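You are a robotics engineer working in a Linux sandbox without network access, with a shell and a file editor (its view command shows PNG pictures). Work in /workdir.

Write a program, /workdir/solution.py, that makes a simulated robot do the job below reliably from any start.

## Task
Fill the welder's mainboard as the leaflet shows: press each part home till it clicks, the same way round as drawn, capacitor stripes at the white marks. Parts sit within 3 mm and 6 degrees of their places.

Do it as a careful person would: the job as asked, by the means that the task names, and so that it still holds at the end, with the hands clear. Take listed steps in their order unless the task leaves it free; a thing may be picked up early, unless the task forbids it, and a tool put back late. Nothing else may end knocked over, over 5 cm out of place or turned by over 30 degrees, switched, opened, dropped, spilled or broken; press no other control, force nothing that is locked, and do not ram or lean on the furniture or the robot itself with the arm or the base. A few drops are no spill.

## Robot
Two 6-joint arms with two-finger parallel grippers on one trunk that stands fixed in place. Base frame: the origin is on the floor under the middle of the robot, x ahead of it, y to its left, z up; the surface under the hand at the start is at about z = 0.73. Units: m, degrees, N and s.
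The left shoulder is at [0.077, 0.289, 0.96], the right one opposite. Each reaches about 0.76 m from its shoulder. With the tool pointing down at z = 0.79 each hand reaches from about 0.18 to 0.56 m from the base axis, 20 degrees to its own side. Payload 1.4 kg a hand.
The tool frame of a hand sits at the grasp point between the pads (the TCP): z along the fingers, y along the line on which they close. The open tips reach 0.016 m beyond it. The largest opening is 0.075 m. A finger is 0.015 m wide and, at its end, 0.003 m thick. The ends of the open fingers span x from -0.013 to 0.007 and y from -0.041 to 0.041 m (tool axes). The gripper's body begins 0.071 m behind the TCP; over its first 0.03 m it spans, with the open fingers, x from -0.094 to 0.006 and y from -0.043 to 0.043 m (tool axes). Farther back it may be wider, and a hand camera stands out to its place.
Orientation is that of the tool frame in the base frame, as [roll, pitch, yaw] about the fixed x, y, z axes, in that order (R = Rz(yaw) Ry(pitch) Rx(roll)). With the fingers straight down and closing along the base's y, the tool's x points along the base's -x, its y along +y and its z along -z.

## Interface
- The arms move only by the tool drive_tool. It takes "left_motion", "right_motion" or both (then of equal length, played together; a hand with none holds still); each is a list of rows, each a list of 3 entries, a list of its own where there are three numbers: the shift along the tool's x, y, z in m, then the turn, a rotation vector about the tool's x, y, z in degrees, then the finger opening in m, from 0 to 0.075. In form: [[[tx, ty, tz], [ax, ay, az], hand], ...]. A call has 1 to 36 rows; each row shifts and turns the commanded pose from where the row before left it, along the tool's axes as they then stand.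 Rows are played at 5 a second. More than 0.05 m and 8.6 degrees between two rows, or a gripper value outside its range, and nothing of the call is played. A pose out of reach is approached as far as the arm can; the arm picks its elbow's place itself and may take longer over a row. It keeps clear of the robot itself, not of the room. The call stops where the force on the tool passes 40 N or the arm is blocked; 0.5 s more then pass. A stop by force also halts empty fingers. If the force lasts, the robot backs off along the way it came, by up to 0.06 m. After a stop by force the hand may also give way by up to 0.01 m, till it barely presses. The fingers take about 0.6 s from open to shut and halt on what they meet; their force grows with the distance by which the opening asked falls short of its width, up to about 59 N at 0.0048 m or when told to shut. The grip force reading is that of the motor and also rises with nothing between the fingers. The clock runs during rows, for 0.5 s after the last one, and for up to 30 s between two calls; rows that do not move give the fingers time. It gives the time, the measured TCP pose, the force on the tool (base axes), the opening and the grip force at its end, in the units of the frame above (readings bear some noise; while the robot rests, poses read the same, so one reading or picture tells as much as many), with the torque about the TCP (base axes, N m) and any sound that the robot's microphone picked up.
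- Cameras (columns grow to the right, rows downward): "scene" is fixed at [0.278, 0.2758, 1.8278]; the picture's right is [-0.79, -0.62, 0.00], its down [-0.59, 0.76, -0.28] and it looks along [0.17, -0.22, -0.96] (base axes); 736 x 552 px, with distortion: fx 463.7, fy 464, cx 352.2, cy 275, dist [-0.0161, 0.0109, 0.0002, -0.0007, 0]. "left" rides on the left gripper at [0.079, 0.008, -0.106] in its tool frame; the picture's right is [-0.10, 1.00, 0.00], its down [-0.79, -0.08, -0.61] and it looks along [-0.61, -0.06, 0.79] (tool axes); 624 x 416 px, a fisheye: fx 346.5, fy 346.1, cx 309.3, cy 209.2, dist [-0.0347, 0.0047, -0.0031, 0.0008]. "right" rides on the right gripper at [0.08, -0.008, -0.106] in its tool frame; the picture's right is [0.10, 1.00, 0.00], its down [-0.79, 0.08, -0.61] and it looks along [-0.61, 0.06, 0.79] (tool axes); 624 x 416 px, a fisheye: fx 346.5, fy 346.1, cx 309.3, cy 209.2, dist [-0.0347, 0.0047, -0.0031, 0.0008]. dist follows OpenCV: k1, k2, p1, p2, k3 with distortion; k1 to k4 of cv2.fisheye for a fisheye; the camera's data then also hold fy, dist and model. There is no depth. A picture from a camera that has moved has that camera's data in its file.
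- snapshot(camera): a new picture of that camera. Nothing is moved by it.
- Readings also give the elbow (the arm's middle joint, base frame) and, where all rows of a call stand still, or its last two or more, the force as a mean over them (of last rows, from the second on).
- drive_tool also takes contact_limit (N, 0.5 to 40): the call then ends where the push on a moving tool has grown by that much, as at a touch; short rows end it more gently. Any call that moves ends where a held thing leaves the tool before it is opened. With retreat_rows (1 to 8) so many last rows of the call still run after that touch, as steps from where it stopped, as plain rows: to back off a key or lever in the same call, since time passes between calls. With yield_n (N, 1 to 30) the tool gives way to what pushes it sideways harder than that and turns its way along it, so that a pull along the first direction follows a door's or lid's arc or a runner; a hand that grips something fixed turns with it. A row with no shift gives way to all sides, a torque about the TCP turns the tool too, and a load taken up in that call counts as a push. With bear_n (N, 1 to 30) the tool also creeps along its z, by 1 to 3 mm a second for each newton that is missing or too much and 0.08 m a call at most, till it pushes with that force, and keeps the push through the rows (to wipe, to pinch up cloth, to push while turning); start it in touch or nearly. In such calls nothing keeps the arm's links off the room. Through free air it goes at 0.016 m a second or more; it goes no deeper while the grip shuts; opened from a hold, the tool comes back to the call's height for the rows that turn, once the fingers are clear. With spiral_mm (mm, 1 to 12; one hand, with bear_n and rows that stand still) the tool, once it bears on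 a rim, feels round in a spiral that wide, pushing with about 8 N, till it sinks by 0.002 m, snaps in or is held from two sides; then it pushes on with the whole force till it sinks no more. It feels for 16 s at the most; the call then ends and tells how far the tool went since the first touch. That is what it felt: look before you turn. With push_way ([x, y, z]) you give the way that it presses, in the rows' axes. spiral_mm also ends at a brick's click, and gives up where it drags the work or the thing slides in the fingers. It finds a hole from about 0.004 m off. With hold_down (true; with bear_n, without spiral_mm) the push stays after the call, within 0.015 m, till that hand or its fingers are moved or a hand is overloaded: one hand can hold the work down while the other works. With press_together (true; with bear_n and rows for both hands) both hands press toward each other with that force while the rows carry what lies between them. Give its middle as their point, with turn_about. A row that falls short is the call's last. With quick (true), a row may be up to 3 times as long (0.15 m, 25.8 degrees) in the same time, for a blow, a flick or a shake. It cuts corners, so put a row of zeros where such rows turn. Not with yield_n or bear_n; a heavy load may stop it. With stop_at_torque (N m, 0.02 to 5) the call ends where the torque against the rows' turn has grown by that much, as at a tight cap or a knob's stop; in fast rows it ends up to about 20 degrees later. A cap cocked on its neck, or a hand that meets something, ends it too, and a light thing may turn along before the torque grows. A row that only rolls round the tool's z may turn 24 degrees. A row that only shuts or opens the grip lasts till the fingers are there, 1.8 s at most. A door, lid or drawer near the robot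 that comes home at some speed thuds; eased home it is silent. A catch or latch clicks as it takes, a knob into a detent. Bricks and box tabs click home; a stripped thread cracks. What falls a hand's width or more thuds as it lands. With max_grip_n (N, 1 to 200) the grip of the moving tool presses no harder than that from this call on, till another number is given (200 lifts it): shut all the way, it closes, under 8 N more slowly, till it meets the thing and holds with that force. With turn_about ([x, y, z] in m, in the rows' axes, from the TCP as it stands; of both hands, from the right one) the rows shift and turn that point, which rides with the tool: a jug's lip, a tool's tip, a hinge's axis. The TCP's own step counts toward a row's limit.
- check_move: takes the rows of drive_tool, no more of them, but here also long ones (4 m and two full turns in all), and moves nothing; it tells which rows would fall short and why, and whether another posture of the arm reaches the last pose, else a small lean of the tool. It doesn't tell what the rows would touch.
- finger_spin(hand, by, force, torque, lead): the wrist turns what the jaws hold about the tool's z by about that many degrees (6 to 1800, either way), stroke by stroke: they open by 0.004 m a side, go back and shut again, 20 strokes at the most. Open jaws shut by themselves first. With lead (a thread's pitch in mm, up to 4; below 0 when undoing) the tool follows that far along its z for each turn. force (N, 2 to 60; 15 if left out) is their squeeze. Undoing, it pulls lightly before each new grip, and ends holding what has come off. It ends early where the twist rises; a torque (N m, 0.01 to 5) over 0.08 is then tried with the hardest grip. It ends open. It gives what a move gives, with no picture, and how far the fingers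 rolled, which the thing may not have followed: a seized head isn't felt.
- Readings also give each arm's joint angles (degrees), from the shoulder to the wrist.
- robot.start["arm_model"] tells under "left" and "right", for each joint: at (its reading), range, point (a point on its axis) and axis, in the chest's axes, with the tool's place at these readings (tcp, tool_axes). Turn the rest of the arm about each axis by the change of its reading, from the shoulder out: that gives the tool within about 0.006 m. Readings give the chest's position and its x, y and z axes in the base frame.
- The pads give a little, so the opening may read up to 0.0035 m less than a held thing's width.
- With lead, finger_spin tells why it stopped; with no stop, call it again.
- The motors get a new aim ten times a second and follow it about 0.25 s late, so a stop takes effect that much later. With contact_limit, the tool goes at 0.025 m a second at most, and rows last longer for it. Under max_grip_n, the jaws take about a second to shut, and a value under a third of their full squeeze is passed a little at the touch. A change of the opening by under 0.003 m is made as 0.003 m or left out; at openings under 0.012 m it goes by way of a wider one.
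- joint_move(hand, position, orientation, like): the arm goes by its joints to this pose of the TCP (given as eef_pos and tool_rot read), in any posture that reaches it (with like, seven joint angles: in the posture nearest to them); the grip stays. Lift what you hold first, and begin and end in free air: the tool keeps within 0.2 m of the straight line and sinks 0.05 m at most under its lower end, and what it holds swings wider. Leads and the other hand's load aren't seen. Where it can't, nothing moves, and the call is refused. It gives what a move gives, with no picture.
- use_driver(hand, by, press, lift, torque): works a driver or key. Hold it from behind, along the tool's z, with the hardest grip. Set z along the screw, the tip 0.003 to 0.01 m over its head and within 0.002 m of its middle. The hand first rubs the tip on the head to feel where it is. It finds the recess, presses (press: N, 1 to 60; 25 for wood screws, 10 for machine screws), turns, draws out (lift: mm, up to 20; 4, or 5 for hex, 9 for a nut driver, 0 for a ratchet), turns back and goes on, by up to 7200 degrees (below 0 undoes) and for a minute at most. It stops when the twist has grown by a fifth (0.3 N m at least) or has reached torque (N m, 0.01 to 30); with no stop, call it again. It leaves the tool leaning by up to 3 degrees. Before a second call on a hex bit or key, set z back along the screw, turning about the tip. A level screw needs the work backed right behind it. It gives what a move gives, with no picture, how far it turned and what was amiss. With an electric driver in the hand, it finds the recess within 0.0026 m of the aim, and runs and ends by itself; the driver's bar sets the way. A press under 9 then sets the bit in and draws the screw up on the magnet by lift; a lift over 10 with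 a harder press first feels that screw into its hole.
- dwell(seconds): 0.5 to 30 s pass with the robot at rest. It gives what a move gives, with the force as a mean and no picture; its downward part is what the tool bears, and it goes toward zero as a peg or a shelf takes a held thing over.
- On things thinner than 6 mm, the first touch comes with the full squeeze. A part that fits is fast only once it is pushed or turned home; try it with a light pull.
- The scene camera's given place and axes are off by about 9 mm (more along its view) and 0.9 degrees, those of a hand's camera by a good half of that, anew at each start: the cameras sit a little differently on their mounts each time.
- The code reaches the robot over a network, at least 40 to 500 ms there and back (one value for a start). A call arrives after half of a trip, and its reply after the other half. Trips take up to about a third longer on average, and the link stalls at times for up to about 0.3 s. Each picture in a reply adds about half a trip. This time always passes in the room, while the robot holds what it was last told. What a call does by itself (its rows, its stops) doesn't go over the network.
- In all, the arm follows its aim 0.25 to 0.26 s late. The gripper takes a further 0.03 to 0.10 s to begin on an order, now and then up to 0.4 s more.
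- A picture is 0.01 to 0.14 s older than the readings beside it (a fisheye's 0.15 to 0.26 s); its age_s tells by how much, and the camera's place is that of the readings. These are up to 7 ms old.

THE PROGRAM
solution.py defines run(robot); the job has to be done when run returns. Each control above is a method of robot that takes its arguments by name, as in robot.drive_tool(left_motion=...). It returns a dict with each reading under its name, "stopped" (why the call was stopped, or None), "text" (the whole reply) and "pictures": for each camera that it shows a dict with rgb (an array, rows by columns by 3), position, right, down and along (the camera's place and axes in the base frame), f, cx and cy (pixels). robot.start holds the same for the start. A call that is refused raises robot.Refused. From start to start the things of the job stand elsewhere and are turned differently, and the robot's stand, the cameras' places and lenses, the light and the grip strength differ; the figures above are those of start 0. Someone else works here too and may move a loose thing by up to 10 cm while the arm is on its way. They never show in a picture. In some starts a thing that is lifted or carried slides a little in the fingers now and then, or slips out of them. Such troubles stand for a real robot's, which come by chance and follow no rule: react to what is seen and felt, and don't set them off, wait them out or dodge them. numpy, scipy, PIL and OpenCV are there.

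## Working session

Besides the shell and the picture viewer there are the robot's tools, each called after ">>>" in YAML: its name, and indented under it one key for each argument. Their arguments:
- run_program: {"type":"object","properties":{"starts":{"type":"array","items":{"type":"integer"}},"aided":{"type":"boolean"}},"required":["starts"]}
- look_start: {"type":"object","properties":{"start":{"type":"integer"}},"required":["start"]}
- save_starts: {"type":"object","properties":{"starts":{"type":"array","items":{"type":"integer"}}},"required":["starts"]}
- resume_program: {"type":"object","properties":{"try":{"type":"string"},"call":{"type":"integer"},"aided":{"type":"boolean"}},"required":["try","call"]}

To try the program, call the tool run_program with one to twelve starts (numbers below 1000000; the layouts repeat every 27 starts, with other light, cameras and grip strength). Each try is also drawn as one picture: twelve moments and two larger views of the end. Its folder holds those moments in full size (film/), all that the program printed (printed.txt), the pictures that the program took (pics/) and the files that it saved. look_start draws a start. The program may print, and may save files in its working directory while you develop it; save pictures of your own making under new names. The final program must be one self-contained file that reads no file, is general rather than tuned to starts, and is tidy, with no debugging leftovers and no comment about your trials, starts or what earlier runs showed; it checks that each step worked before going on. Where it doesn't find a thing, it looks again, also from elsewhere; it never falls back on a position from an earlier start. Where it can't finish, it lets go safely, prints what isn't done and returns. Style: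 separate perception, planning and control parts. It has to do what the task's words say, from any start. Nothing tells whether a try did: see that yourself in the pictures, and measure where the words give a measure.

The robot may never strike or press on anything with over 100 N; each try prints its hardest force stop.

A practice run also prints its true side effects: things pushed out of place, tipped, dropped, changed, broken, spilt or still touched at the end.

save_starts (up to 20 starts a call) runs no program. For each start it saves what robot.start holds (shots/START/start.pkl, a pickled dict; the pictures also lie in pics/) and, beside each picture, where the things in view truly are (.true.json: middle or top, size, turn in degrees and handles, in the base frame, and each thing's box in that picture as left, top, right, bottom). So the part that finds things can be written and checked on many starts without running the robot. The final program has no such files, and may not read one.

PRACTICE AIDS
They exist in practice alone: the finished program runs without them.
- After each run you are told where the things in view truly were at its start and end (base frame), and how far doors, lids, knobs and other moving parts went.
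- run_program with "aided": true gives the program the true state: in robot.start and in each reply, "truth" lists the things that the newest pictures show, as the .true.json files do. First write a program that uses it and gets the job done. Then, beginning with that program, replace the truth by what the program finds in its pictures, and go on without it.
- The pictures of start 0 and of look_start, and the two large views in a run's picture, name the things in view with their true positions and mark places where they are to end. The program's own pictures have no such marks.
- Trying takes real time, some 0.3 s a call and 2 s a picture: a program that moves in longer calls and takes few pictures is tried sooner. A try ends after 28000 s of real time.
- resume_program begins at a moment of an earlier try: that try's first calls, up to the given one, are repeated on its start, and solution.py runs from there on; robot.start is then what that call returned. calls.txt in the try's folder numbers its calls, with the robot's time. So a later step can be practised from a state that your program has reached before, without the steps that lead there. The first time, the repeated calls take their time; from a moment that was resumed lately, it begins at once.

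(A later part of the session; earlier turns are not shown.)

```bash
cd /workdir/dev; cat src/d_kinematics.py src/e_planning.py src/f_control.py
```

```text
# --------------------------------------------------------------- Arm model

JOINTS = [0, 1, 3, 4, 5, 6]
ELBOW_MIN = 25 * DEG


class Chain:
    """Forward and inverse kinematics of one arm, as its motors read."""

    def __init__(self, start, hand):
        model = start["arm_model"][hand]
        chest = pose(start["chest position"], np.array(start["chest axes"]).T)
        self.zero = np.radians(model["at"])[JOINTS]
        self.limits = np.radians(model["range"])[JOINTS].T
        self.limits[0, 2] = ELBOW_MIN
        self.points = apply(chest, np.array(model["point"])[JOINTS])
        axes = np.array(model["axis"])[JOINTS] @ chest[:3, :3].T
        self.axes = axes / np.linalg.norm(axes, axis=1, keepdims=True)
        tool = chest @ pose(model["tcp"], np.array(model["tool_axes"]).T)
        self.tool = pose(tool[:3, 3], turn(turn_vector(tool[:3, :3])))

    def solve(self, joints):
        """Tool pose and its Jacobian in the base axes."""
        frame, axes, points = np.eye(4), [], []
        for axis, point, angle in zip(self.axes, self.points, joints - self.zero):
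            axes.append(frame[:3, :3] @ axis)
            points.append(apply(frame, point))
            rotation = turn(axis * angle)
            frame = frame @ pose(point - rotation @ point, rotation)
        frame = frame @ self.tool
        axes = np.array(axes)
        return frame, np.vstack([np.cross(axes, frame[:3, 3] - points).T, axes.T])

    def forward(self, joints):
        return self.solve(joints)[0]

    def reach(self, goal, joints):
        """Joints nearest to the goal pose, and how far they miss it."""
        weight = np.array([1, 1, 1, 0.3, 0.3, 0.3])
        for _ in range(30):
            frame, jacobian = self.solve(joints)
            error = weight * pose_error(frame, goal)
            jacobian = weight[:, None] * jacobian
            step = np.linalg.solve(jacobian.T @ jacobian + 1e-5 * np.eye(6), jacobian.T @ error)
            step *= min(1.0, 0.4 / max(np.abs(step).max(), 1e-9))
            moved = np.clip(joints + step, *self.limits)
            if np.abs(moved - joints).max() < 1e-5:
                break
            joints = moved
        return joints, np.linalg.norm(error)

    def read(self, reply, hand):
        """Joint angles refined by the finer reading of the tool's pose."""
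        joints = np.radians(reply[hand + "_joint angles"])[JOINTS]
        frame, jacobian = self.solve(joints)
        error = pose_error(frame, read_pose(reply, hand))
        weight = spread(0.08, 0.05)
        normal = jacobian.T @ weight @ jacobian + np.eye(6) / (0.04 * DEG) ** 2
        return joints + np.linalg.solve(normal, jacobian.T @ weight @ error)


def pose_error(frame, goal):
    """Shift and turn from a pose to a goal, in the base axes."""
    return np.r_[goal[:3, 3] - frame[:3, 3], turn_vector(goal[:3, :3] @ frame[:3, :3].T)]


def read_pose(reply, hand):
    rotation = Rotation.from_euler("xyz", reply[hand + "_tool_rot"], degrees=True)
    return pose(reply[hand + "_eef_pos"], rotation.as_matrix())


class Calibration:
    """Each arm's joint and tool offsets and the board's pose, filtered from sightings of the board."""

    def __init__(self, chains):
        self.chains = chains
        self.slots = {hand: np.arange(12) + 12 * k for k, hand in enumerate(chains)}
        self.state = np.zeros(30)
        arm = np.r_[np.array([1.5, 0.7, 0.7, 2, 2, 2]) * DEG, [1.5 * MM] * 2, 2.5 * MM, [0.3 * DEG] * 3]
        board = np.r_[0.1, 0.1, 6 * MM, 0.1 * DEG, 0.1 * DEG, 20 * DEG]
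        self.covariance = np.diag(np.r_[arm, arm, board] ** 2)
        self.board = None

    def offsets(self, hand):
        values = self.state[self.slots[hand]]
        return values[:6], step_pose(values[6:])

    def tool(self, hand, links):
        """The true tool pose, and its Jacobian in the base axes."""
        joints, tip = self.offsets(hand)
        frame, jacobian = self.chains[hand].solve(links + joints)
        return frame @ tip, jacobian

    def reach(self, hand, goal, links):
        joints, tip = self.offsets(hand)
        reached, miss = self.chains[hand].reach(goal @ inverse(tip), links + joints)
        return reached - joints, miss

    def sight(self, hand, links, seen, information):
        """Take in the board's pose as seen in the tool's frame; False if it can't be right."""
        if self.board is None:
            found = self.tool(hand, links)[0] @ seen
            self.board = upright((*found[:2, 3], TABLE + BOARD_HEIGHT), yaw_of(found))
        tool, jacobian = self.tool(hand, links)
        error = step_between(tool @ seen, self.board)
        lever = adjoint(inverse(seen))
        slope = np.zeros((6, 30))
        slope[:, self.slots[hand]] = -lever @ np.c_[adjoint(pose(rotation=tool[:3, :3].T)) @ jacobian, np.eye(6)]
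        slope[:, 24:] = np.eye(6)
        noise = 4 * np.linalg.inv(information + spread(50, 20)) + lever @ np.linalg.inv(spread(0.7, 0.15)) @ lever.T
        weight = np.linalg.inv(slope @ self.covariance @ slope.T + noise)
        if error @ weight @ error > 100:
            return False
        gain = self.covariance @ slope.T @ weight
        step = -gain @ error
        self.state += step
        self.board = self.board @ step_pose(step[24:])
        self.covariance -= gain @ slope @ self.covariance
        return True


# ---------------------------------------------------------------- Planning

SIDES = {"left": 1, "right": -1}
WIDEST = 0.075
CARRY_HEIGHT = 68 * MM
LOOK_HEIGHT = 55 * MM
DIP = 2.2 * MM


def bounds(frame, points):
    """The box round some points: its pose, half its size, and its edges' radius."""
    return frame @ pose((points.min(axis=0) + points.max(axis=0)) / 2), np.ptp(points, axis=0) / 2, 0.0


def part_box(kind, frame):
    return frame @ pose(kind.middle), kind.size / 2, kind.size[0] / 2 if kind is CAPACITOR else 0.0


class Obstacles:
    """Boxes round everything that stands on the table."""

    def __init__(self, scene, without=()):
        board = scene.board
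        hulls = CRADLE.hulls + ([] if BARE_BOARD in without else BARE_BOARD.hulls)
        self.boxes = [bounds(board, triangles.reshape(-1, 3)) for triangles in hulls]
        self.boxes += [bounds(board @ place.frame, place.shape.outline) for place in LEAFLET if place not in without]
        self.boxes += [part_box(place.kind, board @ place.seat) for place in scene.filled if place not in without]
        self.boxes += [part_box(item.kind, item.frame) for item in scene.loose if item not in without]

    def clearance(self, points):
        least, middle = 0.05, points.mean(axis=0)
        radius = np.linalg.norm(points - middle, axis=1).max()
        for frame, half, rounding in self.boxes:
            if np.linalg.norm(frame[:3, 3] - middle) < radius + np.linalg.norm(half) + least:
                beyond = np.abs(apply(inverse(frame), points)) - half + [rounding, rounding, 0]
                across = np.linalg.norm(np.maximum(beyond[:, :2], 0), axis=1) + np.minimum(beyond[:, :2].max(axis=1), 0)
                least = min(least, np.maximum(across - rounding, beyond[:, 2]).min())
        return least


class Grasp:
    """A way to hold a part: the tool's pose in the part's frame, and the width between the pads."""

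    def __init__(self, kind, heading, tilt):
        self.tilt = tilt
        tool = tool_pose((0, 0, 0), heading, tilt)
        height = kind.tips + 16 * MM * np.cos(tilt) + 6.5 * MM * np.sin(tilt)
        self.tool = shifted(tool, kind.pinch + tool[:3, 2] * (kind.pinch[2] - height) / np.cos(tilt))
        self.width = kind.size[0] if kind is CAPACITOR else np.abs(tool[:3, 1]) @ kind.size


class Entry:
    """A leaning pose over the seat, with one corner dipped in, short of the corner that it is swept into."""

    def __init__(self, kind, side):
        mating = kind.plug > 0
        self.sweep = np.r_[mating * [side, 1], 0]
        low = -self.sweep if kind.hollow else self.sweep
        lean = mating * np.clip(DIP / (kind.plug + 1e-9), 3.5 * DEG, 8 * DEG)
        if kind is CAPACITOR:
            lean *= 1.4
        self.corner = low * np.r_[kind.plug, 0] / 2
        short = self.sweep * (1.8 if kind is COVER else 2.8) * MM
        rotation = turn([-low[1] * lean[1], low[0] * lean[0], 0])
        touch = self.corner - short + UP * (kind.rim - kind.home - mating.any() * DIP / 2)
        self.frame = pose(touch - rotation @ self.corner, rotation)


class Plan:
    """How one hand takes one part to where it should go."""

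    def __init__(self, hand, item, grasp, goal, entry):
        self.hand, self.item, self.grasp, self.goal, self.entry = hand, item, grasp, goal, entry
        self.cost, self.pick_gap, self.drop_gap = np.inf, 0.0, 0.0


class Planner:
    """Chooses grasps that suit both where a part lies and where it goes."""

    def __init__(self, calibration, scene):
        self.calibration, self.scene = calibration, scene
        camera = Shape([block(75, 0, 50, 56, -128, -92, GREY)])
        self.skins = {}
        for hand in SIDES:
            gripper = Gripper(hand)
            self.skins[hand] = ({side: shape.skin(5 * MM) for side, shape in gripper.fingers.items()},
                                np.vstack([gripper.palm.skin(10 * MM), camera.skin(8 * MM)]))

    def hand_points(self, hand, tool, opening):
        fingers, body = self.skins[hand]
        return apply(tool, np.vstack([skin + [0, side * opening / 2, 0] for side, skin in fingers.items()] + [body]))

    def room(self, hand, tool, width, obstacles, widest):
        """The best gap to leave at each pad, and the least clearance that the hand then has."""
        points = self.hand_points(hand, tool, width)
        if points[:, 2].min() < self.scene.table() - MM:
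            return 0.0, -1.0
        free = obstacles.clearance(points)
        gap = min(max(free / 2, 2 * MM), widest, (WIDEST - width) / 2)
        return gap, min(gap, obstacles.clearance(self.hand_points(hand, tool, width + 2 * gap)))

    def posture(self, hand, tool):
        """Joint angles for a tool pose, or None if it is out of reach."""
        offset = tool[:2, 3] - self.calibration.chains[hand].points[0, :2]
        bearing = -np.arctan2(offset[1], offset[0])
        links, miss = self.calibration.reach(hand, tool, np.r_[bearing, np.radians([40, 75, 40, 90]), bearing])
        return links if miss < 0.5 * MM else None

    def strain(self, hand, tool):
        """How awkward a tool pose is for the arm."""
        links = self.posture(hand, tool)
        if links is None:
            return np.inf
        low, high = self.calibration.chains[hand].limits
        margin = np.minimum(links - low, high - links) / DEG
        return ((np.maximum([8, 8, 22, 8, 8, 8] - margin, 0) / [3, 3, 10, 3, 3, 3]) ** 2).sum()

    def rate(self, plan, around_part, around_goal):
        hand, grasp = plan.hand, plan.grasp
        pick, drop = plan.item.frame @ grasp.tool, plan.goal @ grasp.tool
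        enter = plan.goal @ plan.entry.frame @ grasp.tool
        carry = self.scene.board[2, 3] + CARRY_HEIGHT
        cost = ((grasp.tilt / DEG - 20) / 14) ** 2
        for tool, weight in ((drop, 0.5), (enter, 0.5), (pick, 0.5), (shifted(drop, UP * (carry - plan.goal[2, 3])), 0.1),
                             (shifted(pick, UP * (carry - plan.item.frame[2, 3])), 0.1)):
            cost += weight * self.strain(hand, tool)
            if cost == np.inf:
                return
        plan.pick_gap, at_pick = self.room(hand, pick, grasp.width, around_part, 9 * MM)
        plan.drop_gap, at_drop = self.room(hand, drop, grasp.width, around_goal, 4 * MM)
        at_drop = min(at_drop, around_goal.clearance(self.hand_points(hand, enter, grasp.width)))
        if min(at_pick, at_drop) > 1.5 * MM:
            plan.cost = cost + (max(6 - at_pick / MM, 0) / 1.3) ** 2 + (max(4 - at_drop / MM, 0) / 0.8) ** 2

    def grasps(self, kind):
        twists = (0, -15, 15, -30, 30, -45, 45) if kind is CAPACITOR else (0,)
        return [Grasp(kind, (90 + twist) * DEG, tilt * DEG) for twist in twists for tilt in range(0, 50, 5)]

    def plan(self, items, place, hands=SIDES):
        """The best plan to bring one of these parts to its place, or None."""
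        goal, plans = self.scene.board @ place.seat, []
        shared = [other for other in LEAFLET if set(other.label.split()) & set(place.label.split())]
        around_goal = Obstacles(self.scene, [BARE_BOARD] + shared + items)
        entries = [Entry(place.kind, side) for side in ((-1, 1) if place.kind.plug[0] else (0,))]
        for item in items:
            around_part = Obstacles(self.scene, [item])
            for hand in hands:
                if SIDES[hand] * item.frame[1, 3] > -0.1:
                    for grasp, entry in itertools.product(self.grasps(item.kind), entries):
                        plans.append(Plan(hand, item, grasp, goal, entry))
                        self.rate(plans[-1], around_part, around_goal)
        return min((plan for plan in plans if plan.cost < np.inf), key=lambda plan: plan.cost, default=None)


# ----------------------------------------------------------------- Control

STIFFNESS = np.array([80.0, 80, 80, 10, 10, 10])
# How far a command must lead its link to drag it backward and forward.
FRICTION = np.radians([[-0.58, -2.25, -0.9, -1.3, -1.22, -0.94], [0.56, 1.75, 0.8, 1.15, 1.17, 0.94]])
# Play between motor and link, and the lead at which it is taken up.
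PLAY = np.radians([[0.19, 0.08, 0, 0, 0.12, 0.09], [0.15, 1.6, 1, 1, 1, 0.85]])
# How far a joint strays from where a short move should leave it.
SCATTER = np.radians([0.1, 0.08, 0.2, 0.08, 0.07, 0.1])
SHOULDER = 1
SMALLEST_MOVE = np.radians([0.04, 0.04, 0.08, 0.06, 0.06, 0.1])


class Arm:
    """One arm, moved joint by joint with its friction made up for."""

    def __init__(self, robot, hand, calibration):
        self.robot, self.hand, self.calibration = robot, hand, calibration
        self.chain = calibration.chains[hand]
        self.friction = FRICTION.copy()
        self.jaw = WIDEST
        self.correction = np.eye(4)
        self.command = self.chain.read(robot.start, hand)
        self.aim = self.chain.forward(self.command)
        self.take(robot.start)

    def take(self, reply):
        self.reply = reply
        self.joints = self.chain.read(reply, self.hand)
        self.links = self.joints - PLAY[0] * np.clip((self.command - self.joints) / PLAY[1], -1, 1)
        self.opening = reply[self.hand + "_opening"]

    def tool(self, links=None):
        return self.correction @ self.calibration.tool(self.hand, self.links if links is None else links)[0]

    def jacobian(self, links, point):
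        """How a point that rides with the tool moves and turns, in the base axes."""
        frame, jacobian = self.calibration.tool(self.hand, links)
        return adjoint(pose(-frame[:3, :3] @ point)) @ jacobian

    def reach(self, goal, links=None):
        return self.calibration.reach(self.hand, inverse(self.correction) @ goal,
                                      self.links if links is None else links)

    def jump(self, joints):
        """Let the arm find its own way to these joints; the command is then known exactly."""
        frame = self.chain.forward(joints)
        position = frame[:3, 3].round(4)
        angles = Rotation.from_matrix(frame[:3, :3]).as_euler("xyz", degrees=True).round(1)
        like = np.insert(np.degrees(joints), 2, 0)
        self.robot.joint_move(hand=self.hand, position=position.tolist(), orientation=angles.tolist(),
                              like=like.round(1).tolist())
        self.aim = pose(position, Rotation.from_euler("xyz", angles, degrees=True).as_matrix())
        self.command = joints
        self.take(self.robot.dwell(seconds=0.6))

    def rows_to(self, command):
        """Rows that take the commanded pose to these joints, rounded as the robot rounds them."""
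        goal, rows = self.chain.forward(command), []
        step = step_between(self.aim, goal)
        count = int(max(np.linalg.norm(step[:3]) / 0.047, np.linalg.norm(step[3:]) / (8 * DEG))) + 1
        for left in range(count, 0, -1):
            step = step_between(self.aim, goal) / left
            shift, angles = step[:3].round(4), np.degrees(step[3:]).round(2)
            self.aim = self.aim @ pose(shift, turn(np.radians(angles)))
            rows.append([shift.tolist(), angles.tolist(), round(float(self.jaw), 4)])
        self.command = command
        return rows

    def play(self, commands):
        """Send joint commands, five a second; False if the robot cut them short."""
        rows = [entry for command in commands for entry in self.rows_to(command)]
        self.heard = ""
        for first in range(0, len(rows), 36):
            self.take(self.robot.drive_tool(**{self.hand + "_motion": rows[first:first + 36]}))
            self.heard += self.reply["text"]
            if "commanded pose is now the measured one" in self.reply["text"]:
                self.aim, self.command = read_pose(self.reply, self.hand), self.joints
                return False
            if self.reply["stopped"] or "out of reach" in self.reply["text"]:
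                print("  !!", self.reply["stopped"], self.reply["text"][:200])
                self.jump(self.joints)
                return False
        return True

    def lead(self, sides):
        return np.where(sides > 0, self.friction[1], self.friction[0])

    def slack(self, share=0.6):
        """A command under which no joint slips."""
        middle = self.friction.mean(axis=0)
        return self.links + middle + share * (np.clip(self.command - self.links, *self.friction) - middle)

    def follow(self, path, learn=True):
        """Take the links along a path of joint angles."""
        commands, resting = [], self.slack()
        held, sides, run = self.links, np.zeros(6), np.zeros(6)
        for links in path:
            move = links - held
            moving = (np.abs(move) > SMALLEST_MOVE) | (move * sides > 0)
            turning = moving & (move * sides <= 0)
            sides = np.where(moving, np.sign(move), sides)
            if turning.any() and not commands:
                commands.append(np.where(turning, held + 0.85 * self.lead(sides), resting))
            run = np.where(turning, 0, run) + moving * np.abs(move)
            held = np.where(moving, links, held)
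            commands.append(np.where(sides == 0, resting, held + self.lead(sides)))
        done = self.play(commands + commands[-1:])
        if done and learn:
            miss = np.clip(held - self.links, -0.6 * DEG, 0.6 * DEG) * (run > 0.5 * DEG)
            self.friction += 0.4 * miss * [sides < 0, sides > 0]
            self.friction = np.clip(self.friction, FRICTION - 0.9 * DEG, FRICTION + 0.9 * DEG)
        return done

    def glide(self, *legs):
        """Move the tool in straight lines; a leg is a goal pose and a step length."""
        path, links, start = [], self.links, self.tool()
        for goal, pace in legs:
            step = step_between(start, goal)
            count = int(max(np.linalg.norm(step[:3]), 0.3 * np.linalg.norm(step[3:])) / pace) + 2
            for share in np.arange(1, count + 1) / count:
                links = self.reach(blend(start, goal, 0.4 * share + 0.3 * (1 - np.cos(np.pi * share))), links)[0]
                path.append(links)
            start = goal
        return self.follow(path)

    def landing(self, links, grip, goal):
        """How a held part would miss its goal if the shoulder lowered it, and how the joints change that."""
        jacobian = self.jacobian(links, grip[:3, 3])
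        onto_level = np.eye(6)
        onto_level[:2, 2] = -jacobian[:2, SHOULDER] / jacobian[2, SHOULDER]
        return onto_level @ pose_error(self.tool(links) @ grip, goal), onto_level @ jacobian

    def nudge(self, grip, goal, height, leeway):
        """Bring a held part closer to this height over its goal with the fewest joints; False if it is there."""
        error, jacobian = self.landing(self.links, grip, goal)
        error[2] += height
        return self.correct(error, jacobian, leeway)

    def steer(self, goal, leeway):
        return self.correct(pose_error(self.tool(), goal), self.jacobian(self.links, np.zeros(3)), leeway)

    def correct(self, error, jacobian, leeway):
        error, jacobian = error / leeway, jacobian / leeway[:, None]
        if np.abs(error).max() < 1:
            return False
        options = []
        for count in range(1, 7):
            for chosen in map(list, itertools.combinations(range(6), count)):
                move = np.zeros(6)
                move[chosen] = np.linalg.lstsq(jacobian[:, chosen], error, rcond=None)[0]
                risk = ((jacobian[:, chosen] * SCATTER[chosen]) ** 2).sum()
                options.append((((jacobian @ move - error) ** 2).sum() + risk, move))
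        move = min(options, key=lambda option: option[0])[1]
        self.follow([self.links + move * share for share in (0.5, 1)])
        return True

    def lower(self, point, depth):
        """Lower a point that rides with the tool, by the shoulder alone."""
        move = np.eye(6)[SHOULDER] * -depth / self.jacobian(self.links, point)[2, SHOULDER]
        self.follow([self.links + move * share for share in np.linspace(0, 1, 6)[1:]], learn=False)

    def pushing(self, point, force, way, step=np.zeros(6)):
        """The command that presses with a point on the tool, ready to give this way, as if one step further on."""
        jacobian = self.jacobian(self.links, point)
        giving = np.linalg.solve(jacobian, np.r_[way / np.linalg.norm(way) * MM, 0, 0, 0]) / (0.05 * DEG)
        move = np.linalg.solve(jacobian, step)
        middle, band = self.friction.mean(axis=0), np.ptp(self.friction, axis=0) / 2
        ready = band * np.clip(giving + move / (0.3 * DEG), -1, 1)
        return self.links + move + middle + ready + jacobian[:3].T @ force / STIFFNESS

    def ramp(self, command, rows):
        return self.play(list(np.linspace(self.command, command, rows + 1)[1:]) + [command])

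    def relax(self):
        """Take all push off the tool without moving it."""
        return self.ramp(self.links + self.friction.mean(axis=0), 3)

    def set_jaw(self, opening):
        self.jaw = min(opening, WIDEST)
        return self.play([self.slack(0.85)] * 2)


class Eye:
    """A hand's camera."""

    def __init__(self, robot, arm):
        self.robot, self.arm, self.gripper = robot, arm, Gripper(arm.hand)
        data = robot.start["pictures"][arm.hand]
        self.lens = Lens(data)
        camera = pose(data["position"], np.array([data["right"], data["down"], data["along"]]).T)
        self.mount = inverse(pose(camera[:3, 3], turn(turn_vector(camera[:3, :3])))) @ read_pose(robot.start, arm.hand)
        self.mount_prior = carried(spread((2.8, 2.8, 5.5), 0.4), self.mount)
        self.settle_mount(self.view(data))

    def view(self, data):
        return View(self.lens, data["rgb"], self.arm.tool(), self.mount, self.gripper.pieces(self.arm.opening))

    def look(self):
        return self.view(self.robot.snapshot(camera=self.arm.hand)["pictures"][self.arm.hand])

    def settle_mount(self, view):
        fit = view.find_mount(self.mount, self.mount_prior)
        if fit.likeness > 0.55:
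            self.mount, self.mount_prior = fit.frame, self.mount_prior + 0.1 * fit.information
        return fit
```

```bash
cd /workdir/dev; cat src/g_job.py exp5.py keys.py log.py mk.sh; cat pm.py
```

```text
# --------------------------------------------------------------------- Job

TRAVEL, APPROACH, CREEP = 35 * MM, 12 * MM, 4 * MM
# Tool poses on the left side, as x, y, z, yaw and tilt.
PARKED = (0.32, 0.46, 0.96, 0, 0)
BOARD_VIEWS = ((0.36, 0.2, 0.96, -22, 14), (0.5, 0.1, 0.92, 0, 15))
TABLE_VIEWS = ((0.5, 0.3, 0.94, 0, 8), (0.49, 0.47, 0.94, 0, 8), (0.33, 0.46, 0.95, 0, 0), (0.34, 0.27, 0.95, 0, 0))
LEEWAY = np.array([1.2 * MM, 1.2 * MM, 2.5 * MM, 1.3 * DEG, 1.3 * DEG, 0.6 * DEG])


def station(hand, view):
    x, y, z, yaw, tilt = view
    return tool_pose((x, SIDES[hand] * y, z), SIDES[hand] * yaw * DEG, tilt * DEG)


def pinched(kind, grip):
    """The nearest pose in the tool's frame in which a part lies squarely between the pads."""
    axis = 2 if kind is CAPACITOR else 0
    along = grip[:3, axis]
    wanted = along * [1, 0, 1] if kind is CAPACITOR else along * [0, 1, 0]
    rotation = turn(np.cross(along, wanted / np.linalg.norm(wanted))) @ grip[:3, :3]
    return pose(apply(grip, kind.pinch) * [1, 0, 1] - rotation @ kind.pinch, rotation)


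def mmdeg(error):
    return (error * np.repeat([1 / MM, 1 / DEG], 3)).round(2)


class Job:
    def __init__(self, robot):
        self.calibration = Calibration({hand: Chain(robot.start, hand) for hand in SIDES})
        self.arms = {hand: Arm(robot, hand, self.calibration) for hand in SIDES}
        self.eyes = {hand: Eye(robot, arm) for hand, arm in self.arms.items()}
        self.scene = Scene()
        self.planner = Planner(self.calibration, self.scene)

    def begin(self, hands=SIDES):
        for hand, arm in self.arms.items():
            arm.jump(arm.reach(station(hand, PARKED))[0])
        for hand in hands:
            self.survey(hand)
            self.park(hand)

    def park(self, hand):
        arm = self.arms[hand]
        arm.correction = np.eye(4)
        tool = arm.tool()
        arm.glide((shifted(tool, UP * max(0.9 - tool[2, 3], 0)), TRAVEL), (station(hand, PARKED), TRAVEL))

    def survey(self, hand):
        arm, eye, scene = self.arms[hand], self.eyes[hand], self.scene
        arm.jaw = 0
        for spot in BOARD_VIEWS + TABLE_VIEWS:
            arm.glide((station(hand, spot), TRAVEL))
            view = eye.look()
            if spot == BOARD_VIEWS[0]:
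                eye.settle_mount(view)
                view.hold(arm.tool(), eye.mount)
                if scene.board is None:
                    scene.board = view.guess_board()
            fit = self.sight_board(hand, view, rough=True)
            if spot in TABLE_VIEWS:
                search = Search(view, scene)
                search.update()
                search.discover(standing_poses(KINDS, scene.table()), search.on_mat)
        print(hand, "missing", {kind.name: scene.missing(kind) for kind in KINDS if scene.missing(kind)})

    def sight_board(self, hand, view, rough=False, extra=()):
        """Fit the board in a view, and learn the arm's errors from it."""
        arm, scene = self.arms[hand], self.scene
        fit = view.fit_board(scene, rough, extra)
        if fit.likeness > 0.6 and self.calibration.sight(hand, arm.links, inverse(view.mount) @ fit.frame, fit.information):
            scene.move_board(self.calibration.board)
            view.hold(arm.tool(), view.mount)
        return fit

    def pick(self, plan):
        arm, eye, scene, item, grasp = self.arms[plan.hand], self.eyes[plan.hand], self.scene, plan.item, plan.grasp
        arm.correction = np.eye(4)
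        high = scene.board[2, 3] + CARRY_HEIGHT
        tool, pick = arm.tool(), item.frame @ grasp.tool
        arm.jaw = WIDEST
        above = shifted(pick, UP * (high + 16 * MM - pick[2, 3]))
        look = shifted(pick, UP * (max(scene.table() + item.kind.size[2] + 35 * MM, pick[2, 3] + LOOK_HEIGHT) - pick[2, 3]))
        arm.glide((shifted(tool, UP * max(above[2, 3] - tool[2, 3], 0)), APPROACH), (above, TRAVEL), (look, APPROACH))
        view = eye.look()
        before = item.frame
        search = Search(view, scene)
        if item not in search.update():
            print("  not there")
            search.discover(standing_poses(KINDS, scene.table()), search.on_mat)
            return None
        print("  look", mmdeg(pose_error(before, item.frame)), round(item.likeness, 2), "z", round((item.frame[2, 3] - scene.table()) / MM, 1))
        item.frame = upright(item.frame[:3, 3], yaw_of(item.frame))
        pick = item.frame @ grasp.tool
        arm.jaw = min(grasp.width + 2 * plan.pick_gap, WIDEST)
        arm.glide((shifted(pick, UP * (arm.tool()[2, 3] - pick[2, 3] - 10 * MM)), APPROACH), (shifted(pick, UP * 4 * MM), 8 * MM))
        view = eye.look()
        fit = view.fit_item(item, view.scenery(scene, item), spread(2, (1, 1, 2)), scales=(4, 2.5, 1.5, 1))
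        print("  down", mmdeg(pose_error(arm.tool(), pick)), mmdeg(pose_error(item.frame, fit.frame)), round(fit.likeness, 2))
        note("down", kind=KINDS.index(item.kind), frame=fit.frame)
        found = upright(fit.frame[:3, 3], yaw_of(fit.frame)) if fit.likeness > 0.6 else item.frame
        for count in range(4):
            if not arm.steer(found @ grasp.tool, np.array([2 * MM, 2 * MM, 1.3 * MM, 2 * DEG, 2 * DEG, 2 * DEG])):
                break
        print("  steered", count, mmdeg(pose_error(arm.tool(), found @ grasp.tool)))
        grip = inverse(arm.tool()) @ found
        arm.set_jaw(0)
        print("  shut", round(arm.opening / MM, 1), arm.reply[plan.hand + "_finger_force"])
        scene.loose.remove(item)
        return grip

    def observe(self, hand, kind, grip, loose=False):
        """Find the held part and the board in a new picture; the arm's pose is corrected to match."""
        arm, eye, scene = self.arms[hand], self.eyes[hand], self.scene
        view = eye.look()
        held = Body([(kind.shape, HERE)], view.mount @ grip)
        board = view.fit_board(scene, extra=[held])
        arm.correction = np.eye(4)
        if board.likeness > 0.6:
            if loose and self.calibration.sight(hand, arm.links, inverse(view.mount) @ board.frame, board.information):
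                scene.move_board(self.calibration.board)
            arm.correction = scene.board @ inverse(board.frame) @ view.mount @ inverse(arm.tool())
        view.hold(arm.tool(), view.mount)
        bodies = [held] + view.scenery(scene)
        expected = pinched(kind, grip)
        prior = carried(spread((3, 0.7, 3), (1, 4, 1 if kind is not CAPACITOR else 5)),
                        inverse(pose(apply(expected, kind.pinch))) @ expected)
        held.frame = view.mount @ expected
        fit = view.fit(bodies, 0, prior, (5, 4, 2.5, 1.5, 1, 1))
        new = inverse(view.mount) @ fit.frame
        note("observe", kind=KINDS.index(kind), part=fit.frame, board=board.frame, filled=[LEAFLET.index(p) for p in scene.filled], grip=grip, sboard=scene.board)
        self.like = round(board.likeness, 2), round(fit.likeness, 2)
        return new

    def insert(self, plan, place, grip):
        hand, kind, entry = plan.hand, place.kind, plan.entry
        arm, scene = self.arms[hand], self.scene
        high = scene.board[2, 3] + CARRY_HEIGHT
        part = arm.tool() @ grip
        seat = scene.board @ place.seat
        arm.glide((shifted(arm.tool(), UP * (high - part[2, 3])), APPROACH),
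                  (shifted(seat, UP * (high - seat[2, 3])) @ inverse(grip), TRAVEL),
                  (shifted(seat @ entry.frame, UP * 16 * MM) @ inverse(grip), APPROACH))
        grip = self.observe(hand, kind, grip, True)
        seat = scene.board @ place.seat
        goal = seat @ entry.frame
        sweep = seat[:3, :3] @ entry.sweep

        def report(tag):
            part = arm.tool() @ grip
            at = apply(inverse(seat) @ part, entry.corner) - entry.corner
            print("  ", tag, (at / MM).round(1), (step_between(seat, part)[3:] / DEG).round(1), self.like, "SNAP" * ("snap" in arm.heard), "POP" * ("pop" in arm.heard), arm.reply["stopped"] or "")

        report("hover")
        for attempt in range(3):
            arm.glide((shifted(goal, UP * 6 * MM + [2 * MM, 0, 0]) @ inverse(grip), CREEP))
            grip = self.observe(hand, kind, grip)
            for count in range(5):
                if not arm.nudge(grip, goal, 5 * MM, LEEWAY):
                    break
            report(f"aim{count}")
            point = apply(grip, entry.corner)
            arm.lower(point, (arm.tool() @ grip)[2, 3] - goal[2, 3] + 2 * MM)
            arm.ramp(arm.pushing(point, -2 * UP, -UP), 3)
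            grip = self.observe(hand, kind, grip)
            report("touch")
            if entry.sweep.any():
                arm.ramp(arm.pushing(point, -3 * UP + 4 * sweep, sweep - 0.5 * UP), 8)
                grip = self.observe(hand, kind, grip)
                report("swept")
            clicked = "snap" in arm.heard
            for force, side in ((8, 3), (13, 1), (19, 0)):
                if clicked:
                    break
                untilt = pose_error(arm.tool() @ grip, seat) * [0, 0, 0, 1, 1, 1]
                arm.ramp(arm.pushing(point, -force * UP + side * sweep, -UP, untilt), 6)
                clicked = "snap" in arm.heard
                report(f"press{force}")
            arm.relax()
            grip = self.observe(hand, kind, grip)
            report("relaxed")
            if clicked:
                break
        print(place.label, "RESULT", clicked, attempt)
        note("result", place=LEAFLET.index(place), clicked=clicked, attempt=attempt)
        arm.set_jaw(plan.grasp.width + 2 * plan.drop_gap)
        arm.glide((shifted(arm.tool(), UP * 50 * MM), 8 * MM))
        if "pop" in arm.heard:
            print(place.label, "RESULT popped")
        scene.filled.append(place)
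        self.eyes[hand].look()
        note("seated", place=LEAFLET.index(place))

    def fill(self, places):
        last = None
        for place in places:
            for _ in range(3):
                plan = self.planner.plan([item for item in self.scene.loose if item.kind is place.kind], place)
                if plan is None:
                    print(place.label, "no plan")
                    break
                print(place.label, plan.hand, "tilt", round(plan.grasp.tilt / DEG))
                if last not in (None, plan.hand):
                    self.park(last)
                last = plan.hand
                grip = self.pick(plan)
                if grip is not None:
                    self.insert(plan, place, grip)
                    break
        self.park(last)


def run(robot):
    np.set_printoptions(suppress=True,linewidth=200)
    job=Job(robot)
    key=tuple(round(x,3) for x in robot.start['left_eef_pos']); L={p.label:p for p in LEAFLET}
    S=KEYS.get(key,0); hands,labels=VARIANTS[S]
    job.begin(hands); job.fill([L[l] for l in labels])
A=(['left'],['F1','F2','F1 F2','D1','K2','K1','C4','C3','C2','C1']); B=(['right'],['X1','X2','C5','C6','Q1','Q2','G1','G2','L1','T1'])
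VARIANTS={0:A,1:A,3:B,4:B}
KEYS={(0.321, 0.096, 0.965): 0, (0.271, 0.448, 0.984): 1, (0.31, 0.117, 0.967): 2, (0.269, 0.455, 0.962): 3, (0.268, 0.46, 0.961): 4, (0.318, 0.098, 0.966): 5, (0.305, 0.135, 1.001): 6, (0.263, 0.459, 0.992): 7, (0.269, 0.458, 0.96): 8, (0.271, 0.448, 0.962): 9, (0.265, 0.452, 0.961): 10, (0.302, 0.143, 1.015): 11, (0.313, 0.104, 0.966): 12, (0.306, 0.132, 0.965): 13, (0.268, 0.455, 1.01): 14, (0.298, 0.152, 0.997): 15, (0.262, 0.458, 0.961): 16, (0.275, 0.448, 0.961): 17, (0.322, 0.085, 0.967): 18, (0.264, 0.055, 0.967): 19}


import pickle as _pk, time as _time, traceback as _tb
_LOG=[]; _N=[0]
def note(tag,**k): _LOG.append((tag,_N[0],k))
class _Rec:
    def __init__(s,robot): s.r=robot; s.start=robot.start; s.Refused=robot.Refused
    def __getattr__(s,name):
        def call(**k):
            rep=getattr(s.r,name)(**k); _N[0]+=1
            note('call',name=name,args=k,reply={a:({c:{x:y for x,y in p.items() if x!='rgb'} for c,p in b.items()} if a=='pictures' and b else b) for a,b in rep.items()})
            return rep
        return call
_view=Eye.view
def _v(s,data):
    v=_view(s,data); v.n=_N[0]; note('view',hand=s.arm.hand,tool=s.arm.tool(),mount=s.mount,opening=s.arm.opening,links=s.arm.links,joints=s.arm.joints,command=s.arm.command); return v
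Eye.view=_v
_run=run
def run(robot):
    t=_time.process_time()
    try: _run(_Rec(robot))
    finally:
        _pk.dump((robot.start,_LOG),open('log.pkl','wb')); print('cpu',round(_time.process_time()-t))
#!/bin/bash
# usage: mk.sh files...  -> solution.py
cd /workdir/dev; cat "$@" > ../solution.py; python3 -m py_compile ../solution.py
from tr import *
def pfoot(p,n): return [block(0,0,p['fl'],p['fw'],0,p['fh'],DARK)]+[block(x,0,3,p['fw']+.3,p['p0'],p['p1'],MAT) for x in row(n,p['pp']/max(n-1,1))]
def F(fl,fw,**k): return {**dict(fl=fl,fw=fw,fh=6,p0=.3,p1=4,pp=.64*fl),**k}
def cap(p):
    D,H=p['D'],p['H']; a=np.linspace(-1,1,4)*np.arcsin(p['sw']/D)
    st=[(r*np.sin(t),-r*np.cos(t),z) for t in a for r,z in((D/2+.25,p['s0']),(D/2+.25,H-p['b']),(D/2-p['b'],H+.15),(p['d']/2,H+.15),(p['d']/2,p['s0']))]
    return [post(0,0,[(0,D-2*p['b0']),(p['b0'],D),(H-p['b'],D),(H,D-2*p['b'])],BLUE,28),post(0,0,[(H-1,p['d']),(H+.1,p['d'])],SILVER,24),(st,WHITE,2)]
def trafo(p): return pfoot(p,4)+[block(0,0,p['L'],p['W'],p['fh'],p['ph'],DARK),block(0,0,p['cl'],p['cw'],p['ph'],p['H'],GREY),block(0,0,p['yl'],p['yw'],p['y0'],p['y1'],YELLOW,p['yb'])]
def pchoke(n):
  def make(p):
    o=pfoot(p,3)+[block(0,0,p['L'],p['W'],p['fh'],p['ph'],DARK)]; c=circle(1,8)@turn([0,0,np.pi/8])[:2,:2]
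    ring=lambda t,r,w,s=0:np.c_[(p['R']+r*c[:,0])*np.sin(t)+s*np.cos(t),w*c[:,1],p['zc']-(p['R']+r*c[:,0])*np.cos(t)+s*np.sin(t)]
    for k in range(12): o.append((np.vstack([ring(2*np.pi*(k+j)/12,p['r'],p['w']) for j in(0,1)]),GREEN,1))
    for t in np.linspace(p['gap']/18,2*np.pi-p['gap']/18,n): o.append((np.vstack([ring(t,p['wr'],p['ww'],s*p['wt']/2) for s in(-1,1)]),COPPER,1))
    return o
  return make
def prelay(p): return pfoot(p,3)+[block(0,0,p['L'],p['W'],p['fh'],p['H'],WHITE,p['b'])]
def diode(p): return pfoot(p,3)+[block(0,0,p['L'],p['W'],p['fh'],p['bh'],DARK,p['b']),block(0,0,p['tl'],p['tw'],p['bh']-1,p['H'],SILVER),post(0,0,[(p['H']-1,p['sd']),(p['H']+p['sh'],p['sd']-2)],NICKEL,10)]
def sink(p):
    H=p['H']; o=walls(0,0,p['il'],p['iw'],p['t'],0,H,BRASS)
    for s in(-1,1):
        o+=[block(x,s*(p['W']/2+p['iw']/2+p['t'])/2,p['ft'],p['W']/2-p['iw']/2-p['t'],0,H,BRASS) for x in row(4,p['px'])]
        o+=[block(s*(p['L']/2+p['il']/2+p['t'])/2,y,p['L']/2-p['il']/2-p['t'],p['ft'],0,H,BRASS) for y in row(3,p['py'])]
    return o
def card(p): return pfoot(p,6)+[block(0,0,p['bl'],p['bw'],p['fh'],p['ph'],DARK),block(0,p['cy'],p['L'],p['ct'],p['ph'],p['H'],RED),
    block(p['yx'],(p['cy']+p['yf'])/2,p['yl'],p['cy']-p['yf'],p['y0'],p['y1'],YELLOW,1)]+[block(p['kx'],(p['cy']+p['kf'])/2,p['kl'],p['cy']-p['kf'],z-p['kh']/2,z+p['kh']/2,CHIP) for z in(p['k0'],p['k1'])]
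def pfuse(p): return [rod(-p['bl']/2,p['bl']/2,5,p['d'],WHITE)]+[rod(s*p['bl']/2,s*p['L']/2,5,p['D'],NICKEL)[:2] for s in(-1,1)]
def pcover(p): return walls(0,0,p['L']-2*p['t'],p['W']-2*p['t'],p['t'],0,p['H'],AMBER)+[block(0,0,p['L']-2*p['t'],p['W']-2*p['t'],p['H']-2,p['H'],HAZE)]
def snub(p): return pfoot(p,4)+[block(0,0,p['L'],p['W'],p['fh'],p['H'],YELLOW,p['b'])]
def term(n,col):
    return lambda p:pfoot(p,n)+[block(0,0,p['L'],p['W'],p['fh'],p['H'],col,p['b'])]+[s for x in row(n,p['sp']) for s in(post(x,p['sy'],[(p['H']-1,p['sd']),(p['H']+p['sh'],p['sd']-1.5)],SILVER,10),block(x,-p['W']/2,p['hw'],.4,p['h0'],p['h1'],CHIP))]
T=dict(W=19,H=23,b=1.2,sp=10.2,sy=2.7,sd=6,sh=1.2,hw=6.6,h0=8.5,h1=15.5)
PARTS={'capacitor':(cap,dict(D=35,H=50,b=.8,b0=.4,d=28,sw=13.7,s0=.8),'D H'),
'transformer':(trafo,F(38,30,L=44,W=36,ph=8,cl=43,cw=15,H=43,yl=27,yw=34,y0=13,y1=39,yb=4),'L'),
'choke':(pchoke(25),F(30,16,L=36,W=22,ph=8,R=12.2,r=5.5,w=5.8,zc=27.5,gap=9.5,wr=6.8,ww=7.2,wt=1.7),''),
'relay':(prelay,F(24,18,L=30,W=24,H=34,b=1),'L'),
'diode bridge':(diode,F(28,22,L=34,W=28,bh=17.5,b=1.5,tl=30,tw=24,H=18,sd=7,sh=1.2),'L'),
'heat sink':(sink,dict(H=36,L=32,W=20,il=16.8,iw=5.8,t=2.8,ft=1.5,px=7,py=5),'H'),
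'gate card':(card,F(48,11,bl=52,bw=13,ph=10,cy=2.7,L=54,ct=2,H=44,yx=-12,yl=18,yf=-5,y0=13,y1=29,kx=13,kl=18,kf=-1,kh=8,k0=17,k1=29),'L'),
'fuse':(pfuse,dict(bl=20,L=38,d=9.6,D=10),'L'),
'fuse cover':(pcover,dict(L=56,W=54,t=2.5,H=23.5),'L'),
'snubber':(snub,F(34,13,L=40,W=19,H=34,b=1.8),'L'),
'four-way terminal':(term(4,TEAL),F(38,13,fh=5,L=43,**T),'L'),
'two-way terminal':(term(2,ORANGE),F(18,13,fh=5,L=23,**T),'L')}
import os
def params():
    return {k:{**v[1],**(pickle.load(open(f'pp/{k}.pkl','rb'))[0] if os.path.exists(f'pp/{k}.pkl') else {})} for k,v in PARTS.items()}
def pstep(build,p,groups,keys,h=0.25,sig=1.5,p0=None,scale=0.8,fine=3,gain=1.3,dr=1):
    n=len(keys); H=np.eye(n)/sig**2; g=np.array([(p0[k]-p[k])/sig**2 for k in keys])
    base=build(p); var=[[build({**p,k:p[k]+s*h}) for s in(1,-1)] for k in keys]; cost=0;N=0; back=[]
    for G in groups:
        frame=G['frame']; pic=G['pic']; mk=G['mk']; m_=n+(6 if G['prior'] is not None else 0)
        if fine not in pic.lens.rays: pic.lens.rays[fine]=pic.lens.grid(fine)
        b=mk(base,frame); w=pic.lens.window(b[0].points(),8)
        if (w[2:]-w[:2]).min()<14: continue
        v=Rendering(pic.lens,b,w,pic.up,fine); im=crop(pic.image,w); cols=v.match_colours(im,scale+.2); m=contrast(v.paint(cols),scale)
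        near=cv2.dilate(v.mask(0).astype(np.uint8),np.ones((int(2*scale+3)|1,)*2,np.uint8))>0
        near[:2]=near[-2:]=False;near[:,:2]=near[:,-2:]=False
        if near.sum()<50: continue
        rest=Rendering(pic.lens,b[1:],w,pic.up,fine); k0=len(cols)-len(rest.colours)
        def img(model,f):
            u=Rendering(pic.lens,mk(model,f)[:1],w,pic.up,fine); u.backdrop=v.backdrop
            if len(u.colours)!=k0+1: return None
            hid=rest.nearness>u.nearness; u.patch[hid]=rest.patch[hid]+k0
            return contrast(u.paint(cols),scale)[near]
        r=(contrast(im,scale)-m)[near]; J=[]
        for a,b in var:
            ma,mb=img(a,frame),img(b,frame); J.append(np.zeros_like(r) if ma is None or mb is None else (ma-mb)/(2*h))
        for i in range(m_-n):
            d=np.zeros(6); d[i]=h*MM if i<3 else dr*DEG
            J.append((img(base,frame@step_pose(d))-img(base,frame@step_pose(-d)))/(2*d[i]))
        J=np.stack(J,-1); wt=1/(9+(r**2).sum(1)*.3+0.05*(m[near]**2).sum(1))/12/scale**2
        Jw=(J*wt[:,None,None]).reshape(-1,m_); h_=Jw.T@J.reshape(-1,m_); g_=Jw.T@r.ravel()
        G['cost']=np.log1p((r**2).sum(1)/30).mean(); cost+=G['cost']*len(r);N+=len(r)
        if m_>n:
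            pr=G['prior']; g6=g_[n:]-pr@step_between(G['expected'],frame); B=np.linalg.inv(h_[n:,n:]+pr); back.append((G,B,g6,h_[n:,:n]))
            g_=g_[:n]-h_[:n,n:]@B@g6; h_=h_[:n,:n]-h_[:n,n:]@B@h_[n:,:n]
        H+=h_; g+=g_
    d=np.clip(np.linalg.solve(H,g),-2*scale,2*scale) if n else np.zeros(0); sd=np.sqrt(np.diag(np.linalg.inv(H))) if n else []
    for G,B,g6,C in back: G['frame']=G['frame']@step_pose(gain*B@(g6-C@d))
    return {**p,**{k:p[k]+gain*x for k,x in zip(keys,d)}},dict(zip(keys,sd)),cost/max(N,1)
def fmt(p,sd=None): return ' '.join(f"{k}={v:.2f}"+(f"~{sd[k]:.1f}" if sd and k in sd and sd[k]>.2 else '') for k,v in p.items())
_st={}
def groups(name,most=22):
    kind=[k for k in KINDS if k.name==name][0]; A=pickle.load(open('pv.pkl','rb'))[name]; G=[]
    A=[a for a in A if a['board'] is None or 'grip' in a['v']]
    A=sorted(A,key=lambda a:a['dist'])
    hand=[a for a in A if a['board'] is not None]; tab=[a for a in A if a['board'] is None]
    A=tab[::len(tab)//14+1]+hand[::len(hand)//9+1]
    for a in A:
        v=a['v']
        if v['run'] not in _st: _st[v['run']]=load(v['run'])[0]
        w=mkview(_st[v['run']],v); rest=[w.hand]; frame=a['frame'].copy(); prior=spread(6,(1.5,1.5,5))
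        if a['board'] is not None:
            sc=Scene(); sc.filled=[LEAFLET[i] for i in a['filled']]; rest.append(Body(sc.board_pieces(),a['board'])); prior=spread(6,4)
            if a['truth']:
                frame=shifted(frame,a['truth']['incam']-apply(frame,kind.middle)); prior=carried(spread(.5,4),pose(-kind.middle))
        G.append(dict(frame=frame,expected=frame,prior=prior,pic=w,mk=lambda M,f,rest=rest:[Body([(M,HERE)],f)]+rest,a=a))
    return G
if __name__=='__main__':
    os.makedirs('pp',exist_ok=True)
    for k in PARTS:
        if len(sys.argv)>2 and not any(a==k for a in sys.argv[2:]): continue
        make,p0,fix=PARTS[k]; p=dict(p0); G=groups(k); keys=[j for j in p if j not in fix.split()]
        S=Shape(make(p))
        for g in G:
            b=g['mk'](S,g['frame']); g['frame']=g['pic'].fit(b,0,g['prior'],(3,2,1.5,1,1),g['expected']).frame
        for it in range(int(sys.argv[1])):
            p,sd,c=pstep(lambda p:Shape(make(p)),p,G,keys,p0=p0,scale=1.2 if it<2 else .8,gain=1.4)
            if it==2: m=np.median([g.get('cost',9) for g in G]); G=[g for g in G if g.get('cost',9)<1.5*m]
        print(k,len(G),round(c,2),fmt(p,sd),flush=True)
        pickle.dump((p,[(g['a'],g['frame']) for g in G]),open(f'pp/{k}.pkl','wb'))
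```

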